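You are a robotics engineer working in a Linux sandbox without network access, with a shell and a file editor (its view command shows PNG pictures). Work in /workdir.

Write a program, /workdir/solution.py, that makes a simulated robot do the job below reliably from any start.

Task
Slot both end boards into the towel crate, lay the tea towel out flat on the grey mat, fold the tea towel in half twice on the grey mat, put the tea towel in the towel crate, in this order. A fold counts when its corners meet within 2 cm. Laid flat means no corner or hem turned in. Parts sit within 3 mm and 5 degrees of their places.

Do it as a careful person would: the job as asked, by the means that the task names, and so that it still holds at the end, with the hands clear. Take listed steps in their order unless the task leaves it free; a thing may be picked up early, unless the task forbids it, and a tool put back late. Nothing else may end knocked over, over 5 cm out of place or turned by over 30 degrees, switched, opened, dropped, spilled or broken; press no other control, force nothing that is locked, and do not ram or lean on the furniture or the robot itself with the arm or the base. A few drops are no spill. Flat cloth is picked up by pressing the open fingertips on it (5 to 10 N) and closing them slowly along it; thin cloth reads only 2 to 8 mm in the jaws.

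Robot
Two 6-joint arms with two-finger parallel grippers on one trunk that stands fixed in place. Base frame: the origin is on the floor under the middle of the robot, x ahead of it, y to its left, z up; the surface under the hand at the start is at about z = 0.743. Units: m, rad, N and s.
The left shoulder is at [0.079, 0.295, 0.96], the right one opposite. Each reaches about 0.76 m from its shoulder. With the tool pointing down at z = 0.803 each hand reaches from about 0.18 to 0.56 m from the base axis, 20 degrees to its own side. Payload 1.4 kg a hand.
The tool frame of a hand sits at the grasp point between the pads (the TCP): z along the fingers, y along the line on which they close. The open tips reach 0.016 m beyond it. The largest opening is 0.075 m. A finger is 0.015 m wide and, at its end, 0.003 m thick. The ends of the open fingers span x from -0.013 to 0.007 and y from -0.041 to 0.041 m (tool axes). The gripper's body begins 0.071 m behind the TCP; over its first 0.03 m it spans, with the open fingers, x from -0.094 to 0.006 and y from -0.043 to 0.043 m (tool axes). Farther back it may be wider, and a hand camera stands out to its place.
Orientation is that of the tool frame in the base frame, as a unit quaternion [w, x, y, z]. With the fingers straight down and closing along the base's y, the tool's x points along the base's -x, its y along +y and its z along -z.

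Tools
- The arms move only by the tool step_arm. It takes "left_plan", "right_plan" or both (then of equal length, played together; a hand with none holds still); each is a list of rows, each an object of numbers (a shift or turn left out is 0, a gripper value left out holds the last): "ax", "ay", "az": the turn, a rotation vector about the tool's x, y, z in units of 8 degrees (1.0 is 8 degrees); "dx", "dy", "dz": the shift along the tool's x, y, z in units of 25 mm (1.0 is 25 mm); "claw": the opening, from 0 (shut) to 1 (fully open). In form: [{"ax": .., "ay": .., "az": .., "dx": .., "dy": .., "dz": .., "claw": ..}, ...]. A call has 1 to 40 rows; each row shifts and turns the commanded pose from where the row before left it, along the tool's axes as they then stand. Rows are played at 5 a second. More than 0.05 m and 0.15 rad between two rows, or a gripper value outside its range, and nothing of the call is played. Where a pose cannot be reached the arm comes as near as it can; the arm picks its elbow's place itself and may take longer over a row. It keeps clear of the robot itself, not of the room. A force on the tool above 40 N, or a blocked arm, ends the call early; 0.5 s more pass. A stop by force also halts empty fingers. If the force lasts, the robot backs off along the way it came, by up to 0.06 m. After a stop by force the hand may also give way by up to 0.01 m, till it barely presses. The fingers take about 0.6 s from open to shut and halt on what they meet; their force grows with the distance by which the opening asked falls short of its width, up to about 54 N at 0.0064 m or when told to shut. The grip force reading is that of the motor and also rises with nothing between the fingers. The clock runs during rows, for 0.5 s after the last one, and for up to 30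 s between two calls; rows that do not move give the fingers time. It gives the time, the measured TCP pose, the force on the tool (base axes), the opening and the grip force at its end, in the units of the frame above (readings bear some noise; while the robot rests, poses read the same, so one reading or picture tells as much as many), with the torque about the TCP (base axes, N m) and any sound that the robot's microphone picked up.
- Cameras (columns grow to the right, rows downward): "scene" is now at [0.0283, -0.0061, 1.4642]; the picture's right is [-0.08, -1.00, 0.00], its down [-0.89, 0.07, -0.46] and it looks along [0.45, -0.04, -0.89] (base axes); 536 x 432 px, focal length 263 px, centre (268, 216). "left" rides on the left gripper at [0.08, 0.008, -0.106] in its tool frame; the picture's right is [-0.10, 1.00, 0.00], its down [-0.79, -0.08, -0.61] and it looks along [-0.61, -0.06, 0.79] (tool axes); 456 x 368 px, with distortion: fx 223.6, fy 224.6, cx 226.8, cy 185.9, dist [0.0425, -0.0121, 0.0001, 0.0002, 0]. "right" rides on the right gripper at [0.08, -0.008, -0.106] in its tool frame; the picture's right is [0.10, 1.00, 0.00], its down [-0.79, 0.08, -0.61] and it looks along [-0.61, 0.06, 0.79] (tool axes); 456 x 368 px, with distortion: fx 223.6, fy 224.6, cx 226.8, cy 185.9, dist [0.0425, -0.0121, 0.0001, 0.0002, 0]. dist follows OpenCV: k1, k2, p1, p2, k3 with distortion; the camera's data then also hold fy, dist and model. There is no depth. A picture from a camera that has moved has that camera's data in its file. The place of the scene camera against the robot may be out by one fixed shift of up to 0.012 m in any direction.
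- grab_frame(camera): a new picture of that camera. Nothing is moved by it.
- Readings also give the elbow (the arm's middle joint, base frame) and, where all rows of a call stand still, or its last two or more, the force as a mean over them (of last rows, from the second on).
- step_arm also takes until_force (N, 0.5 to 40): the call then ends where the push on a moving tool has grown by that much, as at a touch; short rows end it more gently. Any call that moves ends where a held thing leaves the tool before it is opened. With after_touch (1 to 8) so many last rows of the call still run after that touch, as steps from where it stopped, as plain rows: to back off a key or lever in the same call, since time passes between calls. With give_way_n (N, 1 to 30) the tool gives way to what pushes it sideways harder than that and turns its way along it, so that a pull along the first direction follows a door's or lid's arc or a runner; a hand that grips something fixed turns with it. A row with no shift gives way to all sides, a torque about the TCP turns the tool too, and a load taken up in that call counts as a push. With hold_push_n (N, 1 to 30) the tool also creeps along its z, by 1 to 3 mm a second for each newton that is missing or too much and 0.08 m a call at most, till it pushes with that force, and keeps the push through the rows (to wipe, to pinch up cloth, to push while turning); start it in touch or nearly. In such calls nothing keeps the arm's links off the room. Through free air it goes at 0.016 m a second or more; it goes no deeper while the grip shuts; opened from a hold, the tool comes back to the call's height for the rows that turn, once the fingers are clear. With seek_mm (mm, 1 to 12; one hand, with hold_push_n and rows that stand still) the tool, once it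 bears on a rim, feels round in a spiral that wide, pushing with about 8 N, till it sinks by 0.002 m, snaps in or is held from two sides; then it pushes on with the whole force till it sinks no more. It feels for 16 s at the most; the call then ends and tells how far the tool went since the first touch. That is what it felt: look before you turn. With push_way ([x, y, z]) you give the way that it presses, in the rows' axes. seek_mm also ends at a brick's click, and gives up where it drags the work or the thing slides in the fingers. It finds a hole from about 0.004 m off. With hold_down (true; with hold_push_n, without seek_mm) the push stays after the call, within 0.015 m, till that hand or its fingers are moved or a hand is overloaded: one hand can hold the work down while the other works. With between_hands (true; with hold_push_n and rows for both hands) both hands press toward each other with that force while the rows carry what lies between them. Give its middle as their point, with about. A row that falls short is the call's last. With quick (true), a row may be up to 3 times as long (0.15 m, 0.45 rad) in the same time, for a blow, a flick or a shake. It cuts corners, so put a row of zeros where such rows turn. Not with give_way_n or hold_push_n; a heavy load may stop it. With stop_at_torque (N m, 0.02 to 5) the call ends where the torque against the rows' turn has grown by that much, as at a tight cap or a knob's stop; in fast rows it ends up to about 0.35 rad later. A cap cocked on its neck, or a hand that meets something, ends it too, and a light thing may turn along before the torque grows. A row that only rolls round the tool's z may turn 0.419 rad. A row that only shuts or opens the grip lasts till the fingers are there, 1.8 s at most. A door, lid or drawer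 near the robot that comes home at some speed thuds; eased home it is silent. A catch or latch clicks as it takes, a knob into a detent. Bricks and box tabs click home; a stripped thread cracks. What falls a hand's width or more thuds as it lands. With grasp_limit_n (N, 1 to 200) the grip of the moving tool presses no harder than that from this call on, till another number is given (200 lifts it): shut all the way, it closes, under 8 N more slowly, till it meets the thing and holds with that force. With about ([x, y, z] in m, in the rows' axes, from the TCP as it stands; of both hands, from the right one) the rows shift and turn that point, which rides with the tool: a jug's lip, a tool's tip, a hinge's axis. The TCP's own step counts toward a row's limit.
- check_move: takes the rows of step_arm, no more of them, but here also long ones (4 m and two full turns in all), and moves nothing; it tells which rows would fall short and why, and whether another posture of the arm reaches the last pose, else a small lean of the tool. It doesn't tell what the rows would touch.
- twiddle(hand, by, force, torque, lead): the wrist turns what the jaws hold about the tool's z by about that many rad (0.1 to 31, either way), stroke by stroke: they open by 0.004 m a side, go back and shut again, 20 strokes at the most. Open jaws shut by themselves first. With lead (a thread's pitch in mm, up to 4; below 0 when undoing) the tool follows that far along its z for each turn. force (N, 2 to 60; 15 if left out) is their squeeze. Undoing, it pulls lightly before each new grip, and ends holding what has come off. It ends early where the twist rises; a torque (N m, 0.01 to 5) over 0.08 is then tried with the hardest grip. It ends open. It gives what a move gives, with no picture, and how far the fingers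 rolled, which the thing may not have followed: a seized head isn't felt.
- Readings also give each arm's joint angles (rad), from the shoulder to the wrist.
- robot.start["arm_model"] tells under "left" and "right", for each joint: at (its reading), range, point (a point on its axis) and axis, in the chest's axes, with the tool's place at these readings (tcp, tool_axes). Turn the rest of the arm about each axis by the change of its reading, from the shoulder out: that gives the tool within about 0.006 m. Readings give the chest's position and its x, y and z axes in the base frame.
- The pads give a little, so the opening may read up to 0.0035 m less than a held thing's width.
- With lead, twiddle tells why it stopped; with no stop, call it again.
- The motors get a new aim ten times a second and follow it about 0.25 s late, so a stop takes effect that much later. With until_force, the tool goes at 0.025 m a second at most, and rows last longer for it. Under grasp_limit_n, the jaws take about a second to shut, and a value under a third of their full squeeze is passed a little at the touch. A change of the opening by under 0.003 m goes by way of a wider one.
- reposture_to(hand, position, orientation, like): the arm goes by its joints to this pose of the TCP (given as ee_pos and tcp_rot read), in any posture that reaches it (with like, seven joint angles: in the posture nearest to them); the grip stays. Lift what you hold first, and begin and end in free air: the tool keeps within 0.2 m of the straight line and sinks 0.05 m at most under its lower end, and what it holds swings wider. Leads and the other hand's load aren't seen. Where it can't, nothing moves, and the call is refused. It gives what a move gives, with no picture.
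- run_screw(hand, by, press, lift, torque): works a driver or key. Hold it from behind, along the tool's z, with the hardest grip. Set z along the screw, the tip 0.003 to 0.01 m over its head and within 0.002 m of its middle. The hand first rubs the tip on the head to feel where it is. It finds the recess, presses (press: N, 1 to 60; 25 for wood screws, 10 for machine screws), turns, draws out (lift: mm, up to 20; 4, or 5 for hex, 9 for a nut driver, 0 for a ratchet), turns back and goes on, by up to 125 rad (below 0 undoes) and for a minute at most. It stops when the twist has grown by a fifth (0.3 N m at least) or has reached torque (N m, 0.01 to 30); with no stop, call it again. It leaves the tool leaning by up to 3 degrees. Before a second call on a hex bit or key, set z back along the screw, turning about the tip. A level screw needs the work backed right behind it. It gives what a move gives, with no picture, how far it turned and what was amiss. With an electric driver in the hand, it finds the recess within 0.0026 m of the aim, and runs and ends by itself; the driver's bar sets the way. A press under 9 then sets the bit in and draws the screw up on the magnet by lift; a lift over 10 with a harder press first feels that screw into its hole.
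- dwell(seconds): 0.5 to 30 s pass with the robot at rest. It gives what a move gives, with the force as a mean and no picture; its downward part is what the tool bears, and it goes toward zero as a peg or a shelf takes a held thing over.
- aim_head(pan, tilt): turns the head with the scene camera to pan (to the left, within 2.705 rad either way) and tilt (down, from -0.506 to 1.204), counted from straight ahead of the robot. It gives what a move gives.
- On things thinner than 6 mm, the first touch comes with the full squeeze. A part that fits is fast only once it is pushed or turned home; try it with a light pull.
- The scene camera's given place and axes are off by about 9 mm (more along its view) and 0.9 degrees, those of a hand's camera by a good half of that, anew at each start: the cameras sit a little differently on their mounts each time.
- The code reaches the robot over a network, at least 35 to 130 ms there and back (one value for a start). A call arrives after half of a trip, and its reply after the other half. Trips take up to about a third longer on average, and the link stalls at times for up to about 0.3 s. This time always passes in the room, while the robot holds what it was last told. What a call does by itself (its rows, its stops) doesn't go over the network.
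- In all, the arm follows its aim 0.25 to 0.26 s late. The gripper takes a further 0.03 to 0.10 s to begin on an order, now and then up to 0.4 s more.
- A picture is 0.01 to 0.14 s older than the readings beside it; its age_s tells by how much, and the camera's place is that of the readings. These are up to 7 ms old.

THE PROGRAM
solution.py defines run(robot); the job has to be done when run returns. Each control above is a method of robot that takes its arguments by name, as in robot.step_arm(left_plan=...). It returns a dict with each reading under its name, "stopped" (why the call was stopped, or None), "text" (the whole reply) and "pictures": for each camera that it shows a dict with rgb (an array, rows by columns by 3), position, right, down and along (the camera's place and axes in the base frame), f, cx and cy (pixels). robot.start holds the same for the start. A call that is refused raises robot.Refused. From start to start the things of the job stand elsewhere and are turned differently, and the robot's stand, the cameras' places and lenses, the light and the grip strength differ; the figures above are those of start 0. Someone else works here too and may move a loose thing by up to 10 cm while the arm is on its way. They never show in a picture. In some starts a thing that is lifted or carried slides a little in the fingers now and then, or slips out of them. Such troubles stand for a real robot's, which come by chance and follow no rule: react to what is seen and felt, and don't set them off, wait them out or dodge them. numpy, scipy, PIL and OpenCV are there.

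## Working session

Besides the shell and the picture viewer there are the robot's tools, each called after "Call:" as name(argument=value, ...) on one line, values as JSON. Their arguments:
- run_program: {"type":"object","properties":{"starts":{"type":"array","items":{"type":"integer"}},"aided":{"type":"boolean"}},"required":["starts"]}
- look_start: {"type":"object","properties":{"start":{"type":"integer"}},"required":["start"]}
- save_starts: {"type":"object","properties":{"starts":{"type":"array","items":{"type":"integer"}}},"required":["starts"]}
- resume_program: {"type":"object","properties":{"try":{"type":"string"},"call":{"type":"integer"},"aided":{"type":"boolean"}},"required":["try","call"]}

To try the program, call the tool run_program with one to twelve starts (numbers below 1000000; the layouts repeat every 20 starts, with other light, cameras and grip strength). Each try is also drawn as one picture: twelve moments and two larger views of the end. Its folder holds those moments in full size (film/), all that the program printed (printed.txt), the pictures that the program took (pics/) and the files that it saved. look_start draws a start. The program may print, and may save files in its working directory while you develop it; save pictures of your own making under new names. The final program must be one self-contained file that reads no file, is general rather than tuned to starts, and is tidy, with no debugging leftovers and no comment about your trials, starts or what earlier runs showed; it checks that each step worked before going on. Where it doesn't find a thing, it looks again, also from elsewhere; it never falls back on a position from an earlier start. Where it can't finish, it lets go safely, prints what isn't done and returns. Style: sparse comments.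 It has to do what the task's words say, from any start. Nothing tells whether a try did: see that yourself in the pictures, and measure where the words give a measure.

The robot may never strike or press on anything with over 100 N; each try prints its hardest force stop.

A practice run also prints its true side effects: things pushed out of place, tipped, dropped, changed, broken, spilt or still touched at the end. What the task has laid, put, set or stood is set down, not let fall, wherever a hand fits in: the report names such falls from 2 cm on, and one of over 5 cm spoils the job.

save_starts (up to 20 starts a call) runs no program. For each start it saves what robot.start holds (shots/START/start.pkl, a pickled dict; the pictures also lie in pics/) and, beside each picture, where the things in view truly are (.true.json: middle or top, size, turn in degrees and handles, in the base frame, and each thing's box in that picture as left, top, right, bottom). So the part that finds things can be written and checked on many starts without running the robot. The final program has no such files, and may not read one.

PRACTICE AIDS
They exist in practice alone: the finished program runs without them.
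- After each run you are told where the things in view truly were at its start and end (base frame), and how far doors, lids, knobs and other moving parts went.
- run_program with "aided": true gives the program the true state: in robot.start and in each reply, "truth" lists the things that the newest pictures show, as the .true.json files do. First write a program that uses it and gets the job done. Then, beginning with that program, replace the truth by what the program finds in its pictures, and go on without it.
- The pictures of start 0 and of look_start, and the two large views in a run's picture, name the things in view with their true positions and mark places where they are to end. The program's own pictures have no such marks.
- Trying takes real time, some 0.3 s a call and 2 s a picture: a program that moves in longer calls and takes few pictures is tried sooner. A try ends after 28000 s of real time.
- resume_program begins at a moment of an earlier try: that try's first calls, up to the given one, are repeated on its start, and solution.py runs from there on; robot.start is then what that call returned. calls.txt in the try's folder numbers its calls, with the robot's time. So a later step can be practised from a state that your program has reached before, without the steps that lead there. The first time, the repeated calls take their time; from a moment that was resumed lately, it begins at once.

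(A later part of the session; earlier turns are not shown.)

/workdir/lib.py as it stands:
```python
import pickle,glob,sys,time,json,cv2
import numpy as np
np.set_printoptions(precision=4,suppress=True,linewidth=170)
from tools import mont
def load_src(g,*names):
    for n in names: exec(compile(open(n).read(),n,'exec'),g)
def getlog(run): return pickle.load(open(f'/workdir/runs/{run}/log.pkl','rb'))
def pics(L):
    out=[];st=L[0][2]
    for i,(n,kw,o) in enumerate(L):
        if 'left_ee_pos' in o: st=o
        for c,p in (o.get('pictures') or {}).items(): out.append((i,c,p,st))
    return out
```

Call:
run_program(starts=[10,11,12,13,14,15,16,18], aided=true)

```text
start 10: the program ran to its end; ended at 581 s after 271 calls; force stops 0; side effects: none; picture: runs/015_start10/film.png
truly, at the start (base frame, m): end board middle [0.281, 0.323, 0.778], turned -82.0 degrees; end board middle [0.33, 0.33, 0.778], turned -82.0 degrees; tea towel middle [0.498, 0.309, 0.759], its own corners [[0.451, 0.386, 0.741], [0.403, 0.274, 0.741], [0.595, 0.3, 0.741], [0.554, 0.376, 0.741]], 24% lying open; grey mat top [0.445, -0.07, 0.743], turned -90.0 degrees; towel crate top [0.405, -0.465, 0.748], turned -90.0 degrees; board rest middle [0.305, 0.326, 0.75], turned -82.0 degrees; towel crate middle [0.405, -0.465, 0.77], turned -90.0 degrees
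truly, at the end (base frame, m): end board middle [0.281, 0.323, 0.778], turned -82.0 degrees; end board middle [0.298, -0.047, 0.747], turned -90.0 degrees; tea towel middle [0.497, -0.092, 0.75], its own corners [[0.27, -0.113, 0.762], [0.449, -0.261, 0.744], [0.434, -0.044, 0.744], [0.578, 0.139, 0.747]], 62% lying open; grey mat top [0.445, -0.07, 0.743], turned -90.0 degrees; towel crate top [0.405, -0.465, 0.748], turned -90.0 degrees; towel crate middle [0.405, -0.465, 0.77], turned -90.0 degrees; board rest middle [0.305, 0.326, 0.75], turned -82.0 degrees
wall 1368 cpu 43

start 11: the program ran to its end; ended at 865 s after 605 calls; force stops 0; side effects: tt towel is still touched; picture: runs/015_start11/film.png
truly, at the start (base frame, m): end board middle [0.248, 0.348, 0.778], turned -80.0 degrees; end board middle [0.298, 0.357, 0.778], turned -80.0 degrees; tea towel middle [0.498, 0.309, 0.759], its own corners [[0.451, 0.386, 0.741], [0.403, 0.274, 0.741], [0.595, 0.3, 0.741], [0.554, 0.376, 0.741]], 24% lying open; grey mat top [0.445, -0.07, 0.743], turned -90.0 degrees; towel crate top [0.405, -0.465, 0.748], turned -90.0 degrees; board rest middle [0.273, 0.352, 0.75], turned -80.0 degrees; towel crate middle [0.405, -0.465, 0.77], turned -90.0 degrees
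truly, at the end (base frame, m): end board middle [0.285, -0.054, 0.747], turned -88.0 degrees; end board middle [0.572, -0.47, 0.781], turned -90.0 degrees; tea towel middle [0.31, -0.283, 0.822], its own corners [[0.397, -0.164, 0.773], [0.378, -0.113, 0.744], [0.318, -0.341, 0.769], [0.314, -0.422, 1.004]], 21% lying open; grey mat top [0.445, -0.07, 0.743], turned -90.0 degrees; towel crate top [0.407, -0.469, 0.748], turned -90.0 degrees; board rest middle [0.272, 0.352, 0.75], turned -81.0 degrees; towel crate middle [0.407, -0.469, 0.77], turned -90.0 degrees
CRASH    ~~~~~~~~~~~^^^^^^^^^^^^^^^^^^^^^^^^^^^^^^^^^^^^^^^^^^^^^^^^^^^^^^^^^^^^^^^^^^^^^^^^^^^^^^^^^^^^^^^^^^^^^^^^^^^
  File "solution.py", line 360, in follow
    self.step({hand: [(tool, widths[hand]) for tool in path] for hand, path in paths.items()}, **options)
    ~~~~~~~~~^^^^^^^^^^^^^^^^^^^^^^^^^^^^^^^^^^^^^^^^^^^^^^^^^^^^^^^^^^^^^^^^^^^^^^^^^^^^^^^^^^^^^^^^^^^^
  File "solution.py", line 352, in step
    raise Halted(reason)
<run_path>.Halted: right hand out of reach, approached as far as the arm can: row 1 (row 1: joint 4 at its end (1 is at the shoulder); short by 0.043 m and 0.122 rad)

wall 1700 cpu 57

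start 12: the program ran to its end; ended at 748 s after 402 calls; force stops 0; side effects: none; picture: runs/015_start12/film.png
truly, at the start (base frame, m): end board middle [0.289, 0.331, 0.778], turned -100.0 degrees; end board middle [0.338, 0.322, 0.778], turned -100.0 degrees; tea towel middle [0.498, 0.309, 0.759], its own corners [[0.451, 0.386, 0.741], [0.403, 0.274, 0.741], [0.595, 0.3, 0.741], [0.554, 0.376, 0.741]], 24% lying open; grey mat top [0.445, -0.07, 0.743], turned -90.0 degrees; towel crate top [0.405, -0.465, 0.748], turned -90.0 degrees; board rest middle [0.314, 0.326, 0.75], turned -100.0 degrees
truly, at the end (base frame, m): end board middle [0.298, -0.057, 0.747], turned -90.0 degrees; end board middle [0.57, -0.467, 0.781], turned -90.0 degrees; tea towel middle [0.442, -0.049, 0.747], its own corners [[0.584, 0.121, 0.744], [0.318, 0.17, 0.754], [0.274, -0.26, 0.75], [0.568, -0.251, 0.744]], 91% lying open; grey mat top [0.445, -0.07, 0.743], turned -90.0 degrees; towel crate top [0.405, -0.466, 0.748], turned -90.0 degrees; towel crate middle [0.405, -0.466, 0.77], turned -90.0 degrees; board rest middle [0.313, 0.326, 0.75], turned -103.0 degrees
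wall 1613 cpu 47

start 13: the program ran to its end; ended at 701 s after 384 calls; force stops 0; side effects: none; picture: runs/015_start13/film.png
truly, at the start (base frame, m): end board middle [0.277, 0.35, 0.778], turned -110.0 degrees; end board middle [0.324, 0.333, 0.778], turned -110.0 degrees; tea towel middle [0.498, 0.309, 0.759], its own corners [[0.451, 0.386, 0.741], [0.403, 0.274, 0.741], [0.595, 0.3, 0.741], [0.554, 0.376, 0.741]], 24% lying open; grey mat top [0.445, -0.07, 0.743], turned -90.0 degrees; towel crate top [0.405, -0.465, 0.748], turned -90.0 degrees; board rest middle [0.301, 0.342, 0.75], turned -110.0 degrees; towel crate middle [0.405, -0.465, 0.77], turned -90.0 degrees
truly, at the end (base frame, m): end board middle [0.299, -0.069, 0.747], turned -90.0 degrees; end board middle [0.571, -0.468, 0.781], turned -90.0 degrees; tea towel middle [0.418, -0.063, 0.746], its own corners [[0.575, 0.153, 0.747], [0.279, 0.136, 0.744], [0.258, -0.265, 0.744], [0.562, -0.277, 0.744]], 95% lying open; grey mat top [0.445, -0.07, 0.743], turned -90.0 degrees; towel crate top [0.407, -0.466, 0.748], turned -90.0 degrees; towel crate middle [0.407, -0.466, 0.77], turned -90.0 degrees; board rest middle [0.299, 0.342, 0.75], turned -111.0 degrees
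wall 1378 cpu 47

start 14: the program ran to its end; ended at 856 s after 476 calls; force stops 0; side effects: none; picture: runs/015_start14/film.png
truly, at the start (base frame, m): end board middle [0.302, 0.314, 0.778], turned -90.0 degrees; end board middle [0.352, 0.315, 0.778], turned -90.0 degrees; tea towel middle [0.498, 0.309, 0.759], its own corners [[0.451, 0.386, 0.741], [0.403, 0.274, 0.741], [0.595, 0.3, 0.741], [0.554, 0.376, 0.741]], 24% lying open; grey mat top [0.445, -0.07, 0.743], turned -90.0 degrees; towel crate top [0.405, -0.465, 0.748], turned -90.0 degrees; board rest middle [0.327, 0.315, 0.75], turned -90.0 degrees
truly, at the end (base frame, m): end board middle [0.301, -0.054, 0.747], turned -90.0 degrees; end board middle [0.571, -0.467, 0.781], turned -90.0 degrees; tea towel middle [0.396, -0.064, 0.749], its own corners [[0.257, 0.14, 0.746], [0.536, 0.146, 0.744], [0.536, -0.279, 0.744], [0.274, -0.265, 0.769]], 85% lying open; grey mat top [0.445, -0.07, 0.743], turned -90.0 degrees; towel crate top [0.405, -0.466, 0.748], turned -90.0 degrees; towel crate middle [0.405, -0.466, 0.77], turned -90.0 degrees; board rest middle [0.332, 0.314, 0.75], turned -92.0 degrees
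wall 1706 cpu 51

start 15: the program ran to its end; ended at 553 s after 284 calls; force stops 0; side effects: none; picture: runs/015_start15/film.png
truly, at the start (base frame, m): end board middle [0.276, 0.369, 0.778], turned -85.0 degrees; end board middle [0.326, 0.374, 0.778], turned -85.0 degrees; tea towel middle [0.498, 0.309, 0.759], its own corners [[0.451, 0.386, 0.741], [0.403, 0.274, 0.741], [0.595, 0.3, 0.741], [0.554, 0.376, 0.741]], 24% lying open; grey mat top [0.445, -0.07, 0.743], turned -90.0 degrees; towel crate top [0.405, -0.465, 0.748], turned -90.0 degrees; board rest middle [0.301, 0.372, 0.75], turned -85.0 degrees; towel crate middle [0.405, -0.465, 0.77], turned -90.0 degrees
truly, at the end (base frame, m): end board middle [0.3, -0.051, 0.747], turned -90.0 degrees; end board middle [0.57, -0.466, 0.781], turned -90.0 degrees; tea towel middle [0.492, -0.05, 0.748], its own corners [[0.594, 0.149, 0.761], [0.408, 0.13, 0.744], [0.329, -0.253, 0.753], [0.605, -0.216, 0.744]], 81% lying open; grey mat top [0.445, -0.07, 0.743], turned -90.0 degrees; towel crate top [0.405, -0.465, 0.748], turned -90.0 degrees; board rest middle [0.302, 0.372, 0.75], turned -86.0 degrees; towel crate middle [0.405, -0.465, 0.77], turned -90.0 degrees
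wall 1141 cpu 40

start 16: the program ran to its end; ended at 624 s after 354 calls; force stops 0; side effects: none; picture: runs/015_start16/film.png
truly, at the start (base frame, m): end board middle [0.285, 0.325, 0.778], turned -110.0 degrees; end board middle [0.332, 0.309, 0.778], turned -110.0 degrees; tea towel middle [0.498, 0.309, 0.759], its own corners [[0.451, 0.386, 0.741], [0.403, 0.274, 0.741], [0.595, 0.3, 0.741], [0.554, 0.376, 0.741]], 24% lying open; grey mat top [0.445, -0.07, 0.743], turned -90.0 degrees; towel crate top [0.405, -0.465, 0.748], turned -90.0 degrees; board rest middle [0.309, 0.317, 0.75], turned -110.0 degrees
truly, at the end (base frame, m): end board middle [0.295, -0.054, 0.747], turned -90.0 degrees; end board middle [0.571, -0.467, 0.781], turned -90.0 degrees; tea towel middle [0.44, -0.068, 0.746], its own corners [[0.589, 0.115, 0.744], [0.275, 0.141, 0.744], [0.297, -0.285, 0.748], [0.579, -0.254, 0.744]], 94% lying open; grey mat top [0.445, -0.07, 0.743], turned -90.0 degrees; towel crate top [0.406, -0.466, 0.748], turned -90.0 degrees; towel crate middle [0.406, -0.466, 0.77], turned -90.0 degrees; board rest middle [0.309, 0.316, 0.75], turned -111.0 degrees
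wall 1406 cpu 44

start 18: the program ran to its end; ended at 529 s after 276 calls; force stops 0; side effects: none; picture: runs/015_start18/film.png
truly, at the start (base frame, m): end board middle [0.217, 0.347, 0.778], turned -95.0 degrees; end board middle [0.267, 0.343, 0.778], turned -95.0 degrees; tea towel middle [0.498, 0.309, 0.759], its own corners [[0.451, 0.386, 0.741], [0.403, 0.274, 0.741], [0.595, 0.3, 0.741], [0.554, 0.376, 0.741]], 24% lying open; grey mat top [0.445, -0.07, 0.743], turned -90.0 degrees; towel crate top [0.405, -0.465, 0.748], turned -90.0 degrees; board rest middle [0.242, 0.345, 0.75], turned -95.0 degrees
truly, at the end (base frame, m): end board middle [0.217, 0.347, 0.778], turned -95.0 degrees; end board middle [0.57, -0.466, 0.781], turned -90.0 degrees; tea towel middle [0.498, 0.001, 0.749], its own corners [[0.334, 0.168, 0.76], [0.582, 0.146, 0.751], [0.567, -0.258, 0.754], [0.452, -0.01, 0.746]], 39% lying open; grey mat top [0.445, -0.07, 0.743], turned -90.0 degrees; towel crate top [0.405, -0.465, 0.748], turned -90.0 degrees; board rest middle [0.242, 0.345, 0.75], turned -95.0 degrees; towel crate middle [0.405, -0.465, 0.77], turned -90.0 degrees
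wall 1025 cpu 39
```

```bash
cd /workdir; sed -n '1,/look /p' runs/015_start12/out.txt | cut -c1-260; echo; sed -n '1,/look /p' runs/015_start10/out.txt | cut -c1-230 | head -14;  echo; sed -n '/seated/,/look /p' runs/015_start18/out.txt | cut -c1-230 | head -8
```

```text
[24 26s] drift left [0.79]
[24 26s] drift right [0.75]
[26 32s]   fits [(0.83, [308, 330, 776]), (0.84, [358, 324, 776])]
[26 32s]   fits [(0.83, [308, 330, 776])]
[26 32s] boards [[358, 324, 776], [308, 330, 776]] [0, 1] [([289, 331, 778], -100.0, 0), ([338, 322, 778], -100.0, 0)]
[28 40s]   sight {'first board': (64, 0.4)} [([289, 331, 778], -100.0, 0), ([338, 322, 778], -100.0, 0)] [([405, -465, 748], -90.0, None)]
[31 44s] took left 0.0074 [-2, -2, 1]
[34 51s] stood [-1, 0, 1] [1.5, -4.4, 3.6]
[38 60s]   fits [(0.84, [309, 332, 776]), (1.0, [354, -52, 777]), (0.4, [380, -46, 748])]
[38 60s]   fits [(0.84, [309, 332, 776])]
[38 60s] boards [[354, -52, 777], [309, 332, 776]] [0, 1] [([290, 331, 778], -102.0, 0), ([337, -50, 776], -91.0, 0)]
[40 68s]   sight {'first board': (167, 0.95)} [([290, 331, 778], -102.0, 0), ([337, -50, 776], -91.0, 0)] [([405, -465, 748], -90.0, None)]
[43 73s] took right 0.0072 [0, 1, 0]
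[46 79s]   sight {'first board': (81, 0.7), 'crate': (170, 0.94)} [([290, 331, 778], -102.0, 0), ([568, -465, 853], -90.0, 4)] [([405, -465, 748], -90.0, None)]
[46 79s]   grip [45, -16, 6] [0.2633, 0.1022, 0.0113] [-2, 1, 0]
[48 81s] lead [[117, 3, 1], [-117, 2, 11]] [-1.5, -0.2, 1.0] None [([573, -475, 838], -90.0, 3)] [([405, -465, 748], -90.0, None)]
[50 84s] lead swept [[119, 4, 1], [-115, 3, 9]] [-3.9, 0.8, 0.8] None [([574, -477, 836], -90.0, 2)] [([405, -465, 748], -90.0, None)]
[52 86s] trail [[124, 5, 1], [-110, 5, -2]] [-4.7, 0.2, 1.6] None [([576, -483, 831], -91.0, 1)] [([405, -465, 748], -90.0, None)]
[54 88s] trail swept [[125, 5, 1], [-108, 5, -6]] [-8.2, 0.6, 0.4] None [([576, -482, 830], -90.0, 2)] [([405, -465, 748], -90.0, None)]
[56 90s] down [[126, 5, 1], [-108, 7, -9]] [2.6, 0.4, 4.3] None [([576, -482, 828], -91.0, 3)] [([405, -465, 748], -90.0, None)]
[58 92s]   sight {'first board': (99, 0.87), 'crate': (168, 0.93)} [([290, 331, 778], -102.0, 0), ([570, -471, 848], -90.0, 3)] [([405, -465, 748], -90.0, None)]
[58 92s]   grip [66, -17, -9] [0.4861, 0.4633, -0.0715] [-2, 2, 0]
[60 94s] lead [[120, 2, 3], [-114, 2, 8]] [-6.5, 1.9, 2.3] None [([572, -480, 836], -90.0, 2)] [([405, -465, 748], -90.0, None)]
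[62 97s] lead swept [[122, 3, 3], [-112, 4, 8]] [5.3, -0.5, 2.5] None [([573, -481, 835], -91.0, 2)] [([405, -465, 748], -90.0, None)]
[64 100s] trail [[125, 4, 3], [-109, 3, -2]] [-3.8, 1.6, 2.2] None [([574, -484, 831], -90.0, 1)] [([405, -465, 748], -90.0, None)]
[66 102s] trail swept [[126, 4, 3], [-108, 5, -4]] [-10.4, 1.4, 0.4] None [([575, -485, 830], -91.0, 2)] [([405, -465, 748], -90.0, None)]
[68 104s] down [[127, 5, 3], [-107, 6, -9]] [0.2, 0.6, 4.6] None [([576, -485, 828], -91.0, 3)] [([405, -465, 748], -90.0, None)]
[70 106s]   sight {'first board': (103, 0.9), 'crate': (167, 0.93)} [([290, 331, 778], -102.0, 0), ([570, -474, 844], -90.0, 4)] [([405, -465, 748], -90.0, None)]
[70 106s]   grip [84, -17, -18] [0.5488, 0.7218, -0.1122] [-1, 2, 0]
[72 108s] lead [[120, 2, 5], [-114, 2, 11]] [4.9, 0.0, 3.8] None [([573, -480, 837], -90.0, 3)] [([405, -465, 748], -90.0, None)]
[74 112s] lead swept [[121, 3, 4], [-113, 4, 10]] [3.5, 0.4, 3.2] None [([574, -481, 836], -90.0, 3)] [([405, -465, 748], -90.0, None)]
[76 114s] trail [[126, 4, 4], [-108, 4, 0]] [-3.8, 0.9, 1.0] None [([575, -486, 832], -90.0, 1)] [([405, -465, 748], -90.0, None)]
[78 118s] trail swept [[127, 4, 4], [-107, 4, -3]] [-3.0, 0.4, 1.4] None [([575, -486, 830], -90.0, 2)] [([405, -465, 748], -90.0, None)]
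[80 120s] down [[127, 4, 4], [-107, 5, -9]] [0.6, 0.8, 4.1] None [([576, -485, 828], -91.0, 3)] [([405, -465, 748], -90.0, None)]
[82 121s]   sight {'first board': (113, 0.98), 'crate': (169, 0.93)} [([290, 331, 778], -102.0, 0), ([570, -475, 842], -90.0, 4)] [([405, -465, 748], -90.0, None)]
[82 121s]   grip [87, -18, -39] [0.6956, 1.216, -0.1086] [-1, 1, 0]
[84 123s] lead [[120, 3, 7], [-114, 3, 12]] [2.5, 0.6, 2.5] None [([573, -482, 837], -90.0, 3)] [([405, -465, 748], -90.0, None)]
[86 129s] lead swept [[122, 4, 7], [-112, 4, 10]] [2.6, 0.9, 2.3] None [([574, -483, 836], -90.0, 3)] [([405, -465, 748], -90.0, None)]
[88 131s] trail [[126, 5, 7], [-108, 5, 1]] [-5.2, 1.1, 2.9] None [([576, -488, 832], -90.0, 2)] [([405, -465, 748], -90.0, None)]
[90 135s] trail swept [[127, 5, 7], [-107, 4, -1]] [-3.8, 1.5, 1.1] None [([576, -488, 831], -90.0, 2)] [([405, -465, 748], -90.0, None)]
[92 137s] down [[127, 5, 6], [-106, 5, -8]] [1.9, 0.7, 5.3] None [([576, -487, 828], -90.0, 3)] [([405, -465, 748], -90.0, None)]
[93 138s] failed the first board does not find its slots
[96 145s] stood [0, -1, 5] [-1.1, -1.0, 4.1]
[100 154s]   fits [(0.86, [309, 332, 776]), (1.0, [357, -60, 776]), (0.45, [383, -57, 748])]
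[100 154s]   fits [(0.86, [309, 332, 776])]
[100 154s] boards [[357, -60, 776], [309, 332, 776]] [0, 1] [([290, 331, 778], -102.0, 0), ([338, -59, 776], -90.0, 0)]
[102 161s]   sight {'first board': (139, 0.79)} [([290, 331, 778], -102.0, 0), ([338, -59, 776], -90.0, 0)] [([405, -465, 748], -90.0, None)]
[105 166s] took right 0.0074 [0, 3, 1]
[108 172s]   sight {'first board': (105, 0.91), 'crate': (169, 0.95)} [([290, 331, 778], -102.0, 0), ([570, -465, 851], -90.0, 4)] [([405, -465, 748], -90.0, None)]
[108 172s]   grip [16, -17, 17] [0.4418, 0.0266, -0.0811] [-1, 2, 0]
[110 174s] lead [[118, 3, 3], [-116, 3, 13]] [4.5, -0.6, 2.8] None [([573, -476, 837], -90.0, 3)] [([405, -465, 748], -90.0, None)]
[112 177s] lead swept [[121, 3, 3], [-113, 4, 10]] [3.8, 0.2, 3.3] None [([574, -479, 836], -90.0, 2)] [([405, -465, 748], -90.0, None)]
[114 179s] trail [[126, 4, 3], [-108, 5, -2]] [-8.8, 0.7, 0.8] None [([575, -483, 831], -91.0, 2)] [([405, -465, 748], -90.0, None)]
[116 181s] trail swept [[127, 4, 3], [-107, 4, -4]] [-3.5, 0.4, 1.2] None [([575, -483, 830], -90.0, 2)] [([405, -465, 748], -90.0, None)]
[118 182s] down [[126, 4, 2], [-107, 5, -9]] [0.5, 1.4, 3.4] None [([575, -483, 828], -91.0, 3)] [([405, -465, 748], -90.0, None)]
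[120 184s]   sight {'first board': (111, 0.97), 'crate': (174, 0.94)} [([290, 331, 778], -102.0, 0), ([568, -471, 842], -90.0, 4)] [([405, -465, 748], -90.0, None)]
[120 184s]   grip [19, -17, -3] [0.6187, 0.4699, -0.1243] [-3, 3, 0]
[122 186s] lead [[120, 3, 5], [-114, 3, 11]] [3.7, 0.2, 3.5] None [([572, -477, 837], -90.0, 3)] [([405, -465, 748], -90.0, None)]
[124 190s] lead swept [[120, 3, 5], [-113, 3, 11]] [6.4, 0.4, 2.7] None [([573, -478, 836], -90.0, 3)] [([405, -465, 748], -90.0, None)]
[126 192s] trail [[125, 5, 5], [-109, 5, -1]] [-11.1, 0.5, 1.7] None [([575, -484, 831], -90.0, 1)] [([405, -465, 748], -90.0, None)]
[128 195s] trail swept [[127, 4, 5], [-107, 5, -3]] [-2.8, 0.8, 2.1] None [([575, -484, 830], -91.0, 2)] [([405, -465, 748], -90.0, None)]
[130 197s] down [[127, 5, 5], [-107, 6, -8]] [0.9, -0.1, 4.5] None [([575, -483, 828], -91.0, 3)] [([405, -465, 748], -90.0, None)]
[132 199s]   sight {'first board': (113, 0.97), 'crate': (169, 0.92)} [([290, 331, 778], -102.0, 0), ([569, -474, 840], -90.0, 4)] [([405, -465, 748], -90.0, None)]
[132 199s]   grip [41, -22, -48] [0.5681, 1.4919, 0.0037] [-2, 0, 0]
[134 201s] lead [[121, 3, 11], [-113, 5, 16]] [0.0, 0.4, 3.2] None [([574, -481, 837], -91.0, 3)] [([405, -465, 748], -90.0, None)]
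[136 205s] lead swept [[122, 4, 11], [-112, 5, 13]] [5.4, -0.2, 2.4] None [([575, -482, 836], -91.0, 3)] [([405, -465, 748], -90.0, None)]
[138 207s] trail [[124, 6, 11], [-110, 6, 2]] [-11.4, 2.0, 2.9] None [([576, -485, 831], -91.0, 2)] [([405, -465, 748], -90.0, None)]
[140 211s] trail swept [[126, 5, 10], [-107, 6, 0]] [-2.1, 1.0, 4.4] None [([576, -485, 830], -90.0, 2)] [([405, -465, 748], -90.0, None)]
[142 213s] down [[126, 6, 10], [-107, 7, -5]] [-2.2, 2.0, 4.6] None [([577, -485, 828], -91.0, 3)] [([405, -465, 748], -90.0, None)]
[144 215s]   sight {'first board': (111, 0.97), 'crate': (168, 0.96)} [([290, 331, 778], -102.0, 0), ([572, -474, 841], -90.0, 4)] [([405, -465, 748], -90.0, None)]
[144 215s]   grip [46, -19, -32] [0.7561, 1.1634, -0.0745] [0, 1, 0]
[146 217s] lead [[121, 2, 8], [-113, 2, 11]] [10.1, -1.2, 3.4] None [([573, -482, 835], -91.0, 3)] [([405, -465, 748], -90.0, None)]
[148 222s] lead swept [[122, 3, 8], [-112, 3, 10]] [3.6, 0.0, 3.1] None [([574, -483, 835], -91.0, 3)] [([405, -465, 748], -90.0, None)]
[150 224s] trail [[126, 4, 8], [-108, 5, 2]] [-4.4, 1.1, 2.5] None [([575, -486, 831], -91.0, 2)] [([405, -465, 748], -90.0, None)]
[152 229s] trail swept [[127, 4, 8], [-106, 4, -2]] [-10.6, 1.3, 2.3] None [([576, -487, 830], -91.0, 2)] [([405, -465, 748], -90.0, None)]
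[154 230s] down [[126, 4, 7], [-107, 5, -10]] [-12.1, 1.5, 4.7] None [([576, -486, 827], -91.0, 4)] [([405, -465, 748], -90.0, None)]
[155 232s] failed the first board does not find its slots
[158 239s] stood [0, 0, 6] [-2.5, -2.5, 4.6]
[162 248s]   fits [(0.84, [309, 332, 776]), (1.0, [356, -58, 777])]
[162 248s]   fits [(0.84, [309, 332, 776])]
[162 248s] boards [[356, -58, 777], [309, 332, 776]] [0, 1] [([290, 331, 778], -102.0, 0), ([338, -57, 776], -90.0, 0)]
[164 255s]   sight {'first board': (172, 0.98)} [([290, 331, 778], -102.0, 0), ([338, -57, 776], -90.0, 0)] [([405, -465, 748], -90.0, None)]
[167 260s] took right 0.0075 [0, 1, 0]
[170 265s]   sight {'first board': (105, 0.91), 'crate': (166, 0.95)} [([290, 331, 778], -102.0, 0), ([570, -467, 843], -90.0, 4)] [([405, -465, 748], -90.0, None)]
[170 265s]   grip [35, -18, 30] [0.4294, -0.4057, -0.0586] [-1, 2, 0]
[172 267s] lead [[109, 0, 2], [-125, -2, 13]] [3.2, 3.5, 5.0] None [([570, -467, 834], -90.0, 2)] [([405, -465, 748], -90.0, None)]
[174 270s] lead swept [[109, 0, 2], [-125, -2, 12]] [4.4, 3.2, 3.0] None [([570, -467, 833], -90.0, 2)] [([405, -465, 748], -90.0, None)]
[176 272s] trail [[109, 0, 2], [-125, -1, 4]] [-6.6, 3.6, 4.2] None [([571, -467, 830], -90.0, 0)] [([405, -466, 748], -90.0, None)]
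[178 274s] trail swept [[109, 0, 1], [-125, -2, 0]] [-12.3, 5.7, 3.6] None [([571, -466, 828], -90.0, 1)] [([405, -466, 748], -90.0, None)]
[180 276s] down [[108, 0, -24], [-126, -2, -24]] [7.2, 1.3, 0.6] None [([571, -466, 801], -90.0, 1)] [([405, -466, 748], -90.0, None)]
[182 278s] home [[110, 0, -46], [-124, -1, -49]] [1.0, 4.9, 10.4] None [([571, -467, 781], -90.0, 1)] [([405, -466, 748], -90.0, None)]
[186 283s]   sight {'first board': (114, 0.97), 'crate': (193, 0.91)} [([290, 331, 778], -102.0, 0), ([570, -467, 781], -90.0, 0)] [([405, -466, 748], -90.0, None)]
[186 283s] seated [[110, -1, -39], [-124, -2, -42]]
[188 288s]   fits [(0.69, [590, -469, 781]), (0.86, [309, 332, 776]), (0.77, [593, -466, 776]), (0.2, [618, -500, 746])]
[188 288s]   fits [(0.69, [590, -469, 781]), (0.77, [593, -466, 776]), (0.2, [618, -500, 746])]
[188 288s] boards [[309, 332, 776], [593, -466, 776]] [1] [([290, 331, 778], -102.0, 0), ([570, -467, 781], -90.0, 0)]
[190 296s]   sight {'first board': (60, 0.38)} [([290, 331, 778], -102.0, 0), ([570, -467, 781], -90.0, 0)] [([405, -466, 748], -90.0, None)]
[193 301s] took left 0.0074 [-3, 1, 1]
[196 309s] stood [-3, -2, 1] [-7.4, 10.6, 0.9]
[200 318s]   fits [(0.66, [589, -469, 781]), (0.72, [593, -466, 776]), (1.0, [354, -53, 777]), (0.31, [380, -68, 748])]
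[200 318s]   fits [(0.66, [589, -469, 781]), (0.72, [593, -466, 776])]
[200 318s] boards [[354, -53, 777], [593, -466, 776]] [1] [([336, -52, 776], -91.0, 0), ([570, -467, 781], -90.0, 0)]
[202 325s]   sight {'first board': (160, 0.9)} [([336, -52, 776], -91.0, 0), ([570, -467, 781], -90.0, 0)] [([405, -466, 748], -90.0, None)]
[205 330s] took right 0.0072 [-1, 0, -1]
[208 335s]   sight {'first board': (113, 0.99), 'crate': (201, 0.95)} [([237, -459, 848], -90.0, 12), ([570, -467, 781], -90.0, 0)] [([405, -466, 748], -90.0, None)]
[208 335s]   grip [31, -21, 4] [0.6131, -0.186, 0.0599] [-3, 4, 0]
[208 335s] failed the right hand cannot reach [ 0.26 -0.46  0.81]
[211 342s] stood [-1, -1, 4] [-0.4, -1.4, 4.6]
[215 351s]   fits [(0.63, [589, -469, 781]), (0.68, [593, -466, 776]), (1.0, [354, -57, 777]), (0.34, [379, -53, 748])]
[215 351s]   fits [(0.63, [589, -469, 781]), (0.68, [593, -466, 776]), (0.47, [381, -57, 748])]
[215 351s] boards [[354, -57, 777], [593, -466, 776]] [1] [([336, -56, 776], -90.0, 0), ([570, -467, 781], -90.0, 0)]
[217 359s]   sight {'first board': (124, 0.71)} [([336, -56, 776], -90.0, 0), ([570, -467, 781], -90.0, 0)] [([405, -466, 748], -90.0, None)]
[220 363s] took right 0.0072 [-3, 3, -1]
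[223 369s]   sight {'first board': (114, 1.0), 'crate': (207, 0.96)} [([240, -460, 853], -89.0, 8), ([570, -467, 781], -90.0, 0)] [([405, -466, 748], -90.0, None)]
[223 369s]   grip [9, -22, -23] [0.4738, 0.5334, 0.0267] [0, 2, 0]
[223 369s] failed the right hand cannot reach [ 0.26 -0.46  0.8 ]
[226 377s] stood [0, 0, 5] [-1.6, -0.4, 3.8]
[230 386s]   fits [(0.66, [589, -469, 781]), (0.74, [593, -466, 776]), (1.0, [353, -57, 777]), (0.17, [618, -500, 746]), (0.15, [380, -73, 748])]
[230 386s]   fits [(0.66, [589, -469, 781]), (0.74, [593, -466, 776]), (0.17, [618, -500, 746])]
[230 386s] boards [[353, -57, 777], [593, -466, 776]] [1] [([335, -56, 776], -90.0, 0), ([570, -467, 781], -90.0, 0)]
[232 393s]   sight {'first board': (178, 1.0)} [([335, -56, 776], -90.0, 0), ([570, -467, 781], -90.0, 0)] [([405, -466, 748], -90.0, None)]
[235 397s] took right 0.0075 [-1, 2, 0]
[238 403s]   sight {'first board': (109, 0.92), 'crate': (205, 0.95)} [([239, -460, 848], -90.0, 9), ([570, -467, 781], -90.0, 0)] [([405, -466, 748], -90.0, None)]
[238 403s]   grip [16, -26, -20] [0.1562, 0.5312, -0.0759] [-2, 3, 0]
[238 403s] failed the right hand cannot reach [ 0.26 -0.46  0.81]
[241 410s] stood [0, 0, 8] [-1.3, -0.4, 6.2]
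[245 419s] look 0.23 0 False [[470, 385, 741], [422, 273, 741], [614, 299, 741], [573, 375, 741]] 0.24

[24 27s] drift left [0.74]
[24 27s] drift right [0.75]
[26 33s]   fits [(0.81, [280, 339, 776]), (0.88, [330, 348, 776])]
[26 33s]   fits [(0.81, [280, 339, 776])]
[26 33s] boards [[330, 348, 776], [280, 339, 776]] [0, 1] [([281, 323, 778], -82.0, 0), ([330, 330, 778], -82.0, 0)]
[28 40s]   sight {'first board': (130, 0.86)} [([281, 323, 778], -82.0, 0), ([330, 330, 778], -82.0, 0)] [([405, -465, 748], -90.0, None)]
[31 45s] took left 0.0074 [0, -1, 0]
[34 53s] stood [0, -1, -6] [2.5, -4.2, -1.0]
[38 62s]   fits [(0.85, [280, 340, 776]), (1.0, [334, -33, 776])]
[38 62s]   fits [(0.85, [280, 340, 776])]
[38 62s] boards [[334, -33, 776], [280, 340, 776]] [0, 1] [([281, 323, 778], -82.0, 0), ([338, -48, 776], -90.0, 0)]
[40 70s]   sight {'first board': (127, 0.99)} [([281, 323, 778], -82.0, 0), ([338, -48, 776], -90.0, 0)] [([405, -465, 748], -90.0, None)]
[43 75s] took left 0.0073 [0, 0, 2]
[46 80s] stood [1, 0, -2] [-1.2, 1.3, 0.3]

[81 121s] seated [[110, 0, -48], [-124, -1, -50]]
[83 126s]   fits [(0.41, [233, 343, 776]), (0.15, [536, 304, 746])]
[83 126s]   fits [(0.15, [536, 304, 746])]
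[83 126s] boards [[233, 343, 776]] [0, 1] [([217, 347, 778], -95.0, 0), ([570, -466, 781], -90.0, 0)]
[85 133s]   sight {'first board': (69, 0.42)} [([217, 347, 778], -95.0, 0), ([570, -466, 781], -90.0, 0)] [([405, -465, 748], -90.0, None)]
[86 135s] failed left hand out of reach, approached as far as the arm can: row 3 (row 3: the arm would meet the robot's body; short by 0.007 m and 0.0 rad)
[88 140s]   fits [(0.42, [233, 343, 776]), (0.17, [535, 304, 746])]
[88 140s]   fits [(0.17, [535, 304, 746])]
```

View /workdir/runs/015_start12/film.png

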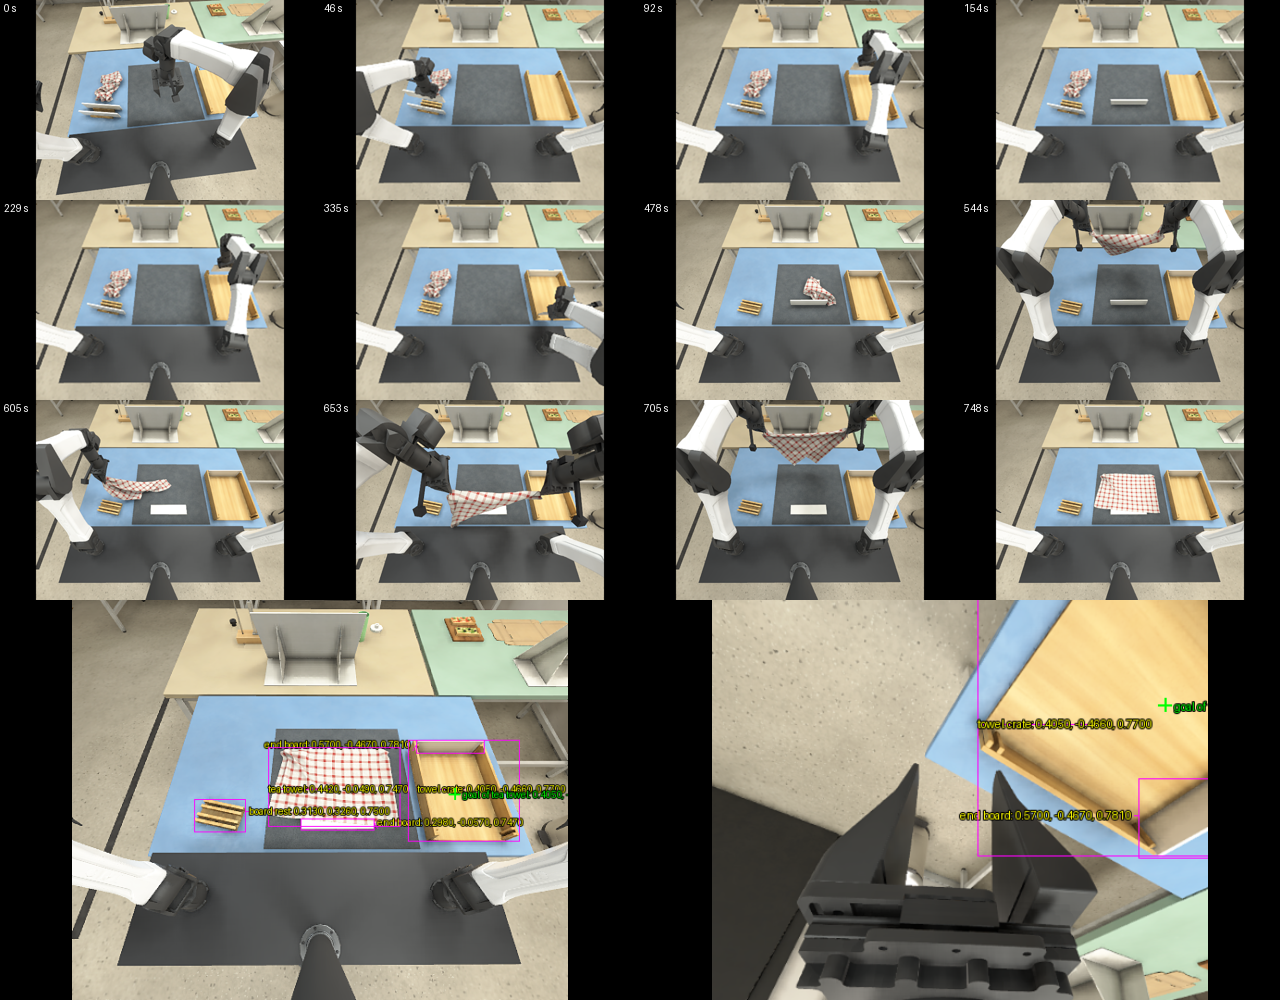

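```bash
cd /workdir && grep -h -E "seated|failed" runs/015_*/out.txt | grep -v towel | cut -c1-150 | head -70; cat tmp/ov.py | head -30
```

```text
[68 129s] failed stopped in row 6 (left hand): the held thing left the tool; the commanded pose is now the measured one
[76 148s] failed stopped in row 6 (left hand): the held thing left the tool; the commanded pose is now the measured one
[68 108s] seated [[114, 0, -53], [-120, -2, -56]]
[76 127s] failed stopped in row 6 (left hand): the held thing left the tool; the commanded pose is now the measured one
[145 247s] failed the first board does not find its slots
[205 344s] failed the first board does not find its slots
[267 446s] failed the first board does not find its slots
[329 553s] failed the first board does not find its slots
[348 599s] failed right hand out of reach, approached as far as the arm can: row 1 (row 1: the arm can't take that pose from this posture; short by 0.
[372 656s] failed stopped in row 12 (right hand): the arm was blocked; the commanded pose is now the measured one
[373 657s] failed again right hand out of reach, approached as far as the arm can: row 1 (row 1: joint 4 at its end (1 is at the shoulder); short by 0
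[375 659s] failed right hand out of reach, approached as far as the arm can: row 1 (row 1: joint 4 at its end (1 is at the shoulder); short by 0.014 m
[376 660s] failed right hand out of reach, approached as far as the arm can: row 1 (row 1: joint 4 at its end (1 is at the shoulder); short by 0.01 m 
[377 661s] failed right hand out of reach, approached as far as the arm can: row 1 (row 1: joint 4 at its end (1 is at the shoulder); short by 0.012 m
[378 662s] failed right hand out of reach, approached as far as the arm can: row 1 (row 1: joint 4 at its end (1 is at the shoulder); short by 0.012 m
[379 663s] failed right hand out of reach, approached as far as the arm can: row 1 (row 1: joint 4 at its end (1 is at the shoulder); short by 0.013 m
[380 664s] failed right hand out of reach, approached as far as the arm can: row 1 (row 1: joint 4 at its end (1 is at the shoulder); short by 0.015 m
[381 665s] failed right hand out of reach, approached as far as the arm can: row 1 (row 1: joint 4 at its end (1 is at the shoulder); short by 0.016 m
[382 666s] failed right hand out of reach, approached as far as the arm can: row 1 (row 1: joint 4 at its end (1 is at the shoulder); short by 0.017 m
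[383 666s] failed right hand out of reach, approached as far as the arm can: row 1 (row 1: joint 4 at its end (1 is at the shoulder); short by 0.02 m 
[384 667s] failed right hand out of reach, approached as far as the arm can: row 1 (row 1: joint 4 at its end (1 is at the shoulder); short by 0.021 m
[385 668s] failed right hand out of reach, approached as far as the arm can: row 1 (row 1: joint 4 at its end (1 is at the shoulder); short by 0.024 m
[386 670s] failed right hand out of reach, approached as far as the arm can: row 1 (row 1: joint 4 at its end (1 is at the shoulder); short by 0.028 m
[387 671s] failed right hand out of reach, approached as far as the arm can: row 1 (row 1: joint 4 at its end (1 is at the shoulder); short by 0.034 m
[388 672s] failed right hand out of reach, approached as far as the arm can: row 1 (row 1: joint 4 at its end (1 is at the shoulder); short by 0.042 m
[389 673s] failed right hand out of reach, approached as far as the arm can: row 1 (row 1: joint 4 at its end (1 is at the shoulder); short by 0.043 m
[390 674s] failed right hand out of reach, approached as far as the arm can: row 1 (row 1: joint 4 at its end (1 is at the shoulder); short by 0.043 m
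[391 674s] failed right hand out of reach, approached as far as the arm can: row 1 (row 1: joint 4 at its end (1 is at the shoulder); short by 0.044 m
[392 675s] failed right hand out of reach, approached as far as the arm can: row 1 (row 1: joint 4 at its end (1 is at the shoulder); short by 0.043 m
[393 676s] failed right hand out of reach, approached as far as the arm can: row 1 (row 1: joint 4 at its end (1 is at the shoulder); short by 0.043 m
[394 677s] failed right hand out of reach, approached as far as the arm can: row 1 (row 1: joint 4 at its end (1 is at the shoulder); short by 0.043 m
[395 678s] failed right hand out of reach, approached as far as the arm can: row 1 (row 1: joint 4 at its end (1 is at the shoulder); short by 0.044 m
[396 679s] failed right hand out of reach, approached as far as the arm can: row 1 (row 1: joint 4 at its end (1 is at the shoulder); short by 0.044 m
[397 680s] failed right hand out of reach, approached as far as the arm can: row 1 (row 1: joint 4 at its end (1 is at the shoulder); short by 0.043 m
[398 681s] failed right hand out of reach, approached as far as the arm can: row 1 (row 1: joint 4 at its end (1 is at the shoulder); short by 0.043 m
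[399 682s] failed right hand out of reach, approached as far as the arm can: row 1 (row 1: joint 4 at its end (1 is at the shoulder); short by 0.044 m
[400 682s] failed right hand out of reach, approached as far as the arm can: row 1 (row 1: joint 4 at its end (1 is at the shoulder); short by 0.043 m
[401 683s] failed right hand out of reach, approached as far as the arm can: row 1 (row 1: joint 4 at its end (1 is at the shoulder); short by 0.043 m
[402 684s] failed right hand out of reach, approached as far as the arm can: row 1 (row 1: joint 4 at its end (1 is at the shoulder); short by 0.043 m
[403 685s] failed right hand out of reach, approached as far as the arm can: row 1 (row 1: joint 4 at its end (1 is at the shoulder); short by 0.044 m
[404 686s] failed right hand out of reach, approached as far as the arm can: row 1 (row 1: joint 4 at its end (1 is at the shoulder); short by 0.043 m
[405 687s] failed right hand out of reach, approached as far as the arm can: row 1 (row 1: joint 4 at its end (1 is at the shoulder); short by 0.043 m
[406 688s] failed right hand out of reach, approached as far as the arm can: row 1 (row 1: joint 4 at its end (1 is at the shoulder); short by 0.043 m
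[407 689s] failed right hand out of reach, approached as far as the arm can: row 1 (row 1: joint 4 at its end (1 is at the shoulder); short by 0.043 m
[408 690s] failed right hand out of reach, approached as far as the arm can: row 1 (row 1: joint 4 at its end (1 is at the shoulder); short by 0.043 m
[409 690s] failed right hand out of reach, approached as far as the arm can: row 1 (row 1: joint 4 at its end (1 is at the shoulder); short by 0.044 m
[410 691s] failed right hand out of reach, approached as far as the arm can: row 1 (row 1: joint 4 at its end (1 is at the shoulder); short by 0.044 m
[411 692s] failed right hand out of reach, approached as far as the arm can: row 1 (row 1: joint 4 at its end (1 is at the shoulder); short by 0.043 m
[412 693s] failed right hand out of reach, approached as far as the arm can: row 1 (row 1: joint 4 at its end (1 is at the shoulder); short by 0.044 m
[413 694s] failed right hand out of reach, approached as far as the arm can: row 1 (row 1: joint 4 at its end (1 is at the shoulder); short by 0.042 m
[414 695s] failed right hand out of reach, approached as far as the arm can: row 1 (row 1: joint 4 at its end (1 is at the shoulder); short by 0.043 m
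[415 696s] failed right hand out of reach, approached as far as the arm can: row 1 (row 1: joint 4 at its end (1 is at the shoulder); short by 0.043 m
[416 697s] failed right hand out of reach, approached as far as the arm can: row 1 (row 1: joint 4 at its end (1 is at the shoulder); short by 0.044 m
[417 698s] failed right hand out of reach, approached as far as the arm can: row 1 (row 1: joint 4 at its end (1 is at the shoulder); short by 0.042 m
[418 698s] failed right hand out of reach, approached as far as the arm can: row 1 (row 1: joint 4 at its end (1 is at the shoulder); short by 0.043 m
[419 699s] failed right hand out of reach, approached as far as the arm can: row 1 (row 1: joint 4 at its end (1 is at the shoulder); short by 0.043 m
[420 700s] failed right hand out of reach, approached as far as the arm can: row 1 (row 1: joint 4 at its end (1 is at the shoulder); short by 0.043 m
[421 701s] failed right hand out of reach, approached as far as the arm can: row 1 (row 1: joint 4 at its end (1 is at the shoulder); short by 0.043 m
[422 702s] failed right hand out of reach, approached as far as the arm can: row 1 (row 1: joint 4 at its end (1 is at the shoulder); short by 0.043 m
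[423 703s] failed right hand out of reach, approached as far as the arm can: row 1 (row 1: joint 4 at its end (1 is at the shoulder); short by 0.043 m
[424 704s] failed right hand out of reach, approached as far as the arm can: row 1 (row 1: joint 4 at its end (1 is at the shoulder); short by 0.043 m
[425 704s] failed right hand out of reach, approached as far as the arm can: row 1 (row 1: joint 4 at its end (1 is at the shoulder); short by 0.044 m
[426 705s] failed right hand out of reach, approached as far as the arm can: row 1 (row 1: joint 4 at its end (1 is at the shoulder); short by 0.043 m
[427 706s] failed right hand out of reach, approached as far as the arm can: row 1 (row 1: joint 4 at its end (1 is at the shoulder); short by 0.043 m
[428 707s] failed right hand out of reach, approached as far as the arm can: row 1 (row 1: joint 4 at its end (1 is at the shoulder); short by 0.044 m
[429 708s] failed right hand out of reach, approached as far as the arm can: row 1 (row 1: joint 4 at its end (1 is at the shoulder); short by 0.043 m
[430 709s] failed right hand out of reach, approached as far as the arm can: row 1 (row 1: joint 4 at its end (1 is at the shoulder); short by 0.043 m
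[431 710s] failed right hand out of reach, approached as far as the arm can: row 1 (row 1: joint 4 at its end (1 is at the shoulder); short by 0.043 m
[432 711s] failed right hand out of reach, approached as far as the arm can: row 1 (row 1: joint 4 at its end (1 is at the shoulder); short by 0.043 m
[433 712s] failed right hand out of reach, approached as far as the arm can: row 1 (row 1: joint 4 at its end (1 is at the shoulder); short by 0.043 m
from lib import *
load_src(globals(),'src/a_core.py')
def rect(cx,cy,sx,sy,z):
    c=np.array([[cx-sx/2,cy-sy/2,z],[cx+sx/2,cy-sy/2,z],[cx+sx/2,cy+sy/2,z],[cx-sx/2,cy+sy/2,z]])
    return [(c[i],c[(i+1)%4]) for i in range(4)]
S=rect(.445,-.07,.49,.49,.743)+rect(.405,-.465,.358,.252,.748)+rect(.405,-.465+.122,.358,.008,.8)+rect(.405,-.465-.122,.358,.008,.8)
def draw(v,S,cam=None,col=(0,255,0),im=None,sc=1):
    if im is None: im=cv2.resize(v.rgb,None,fx=sc,fy=sc,interpolation=cv2.INTER_CUBIC)
    for a,b in S:
        P=np.linspace(a,b,30); ok=apply(inverse(v.pose if cam is None else cam),P)[:,2]>0.02
        p=(v.project(P[ok],cam)+0.5)*sc-0.5
        if len(p)>1: cv2.polylines(im,[np.int32(p*16)],False,col,1,cv2.LINE_AA,4)
    return im
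if __name__=='__main__':
  ims=[]
  for s in (0,6,11):
    P=pics(getlog(f'003_start{s}'))
    for k in (15,34,44):
        ims.append(draw(View(P[k][2]),S))
  mont(ims,'tmp/v.png',3,1)
```

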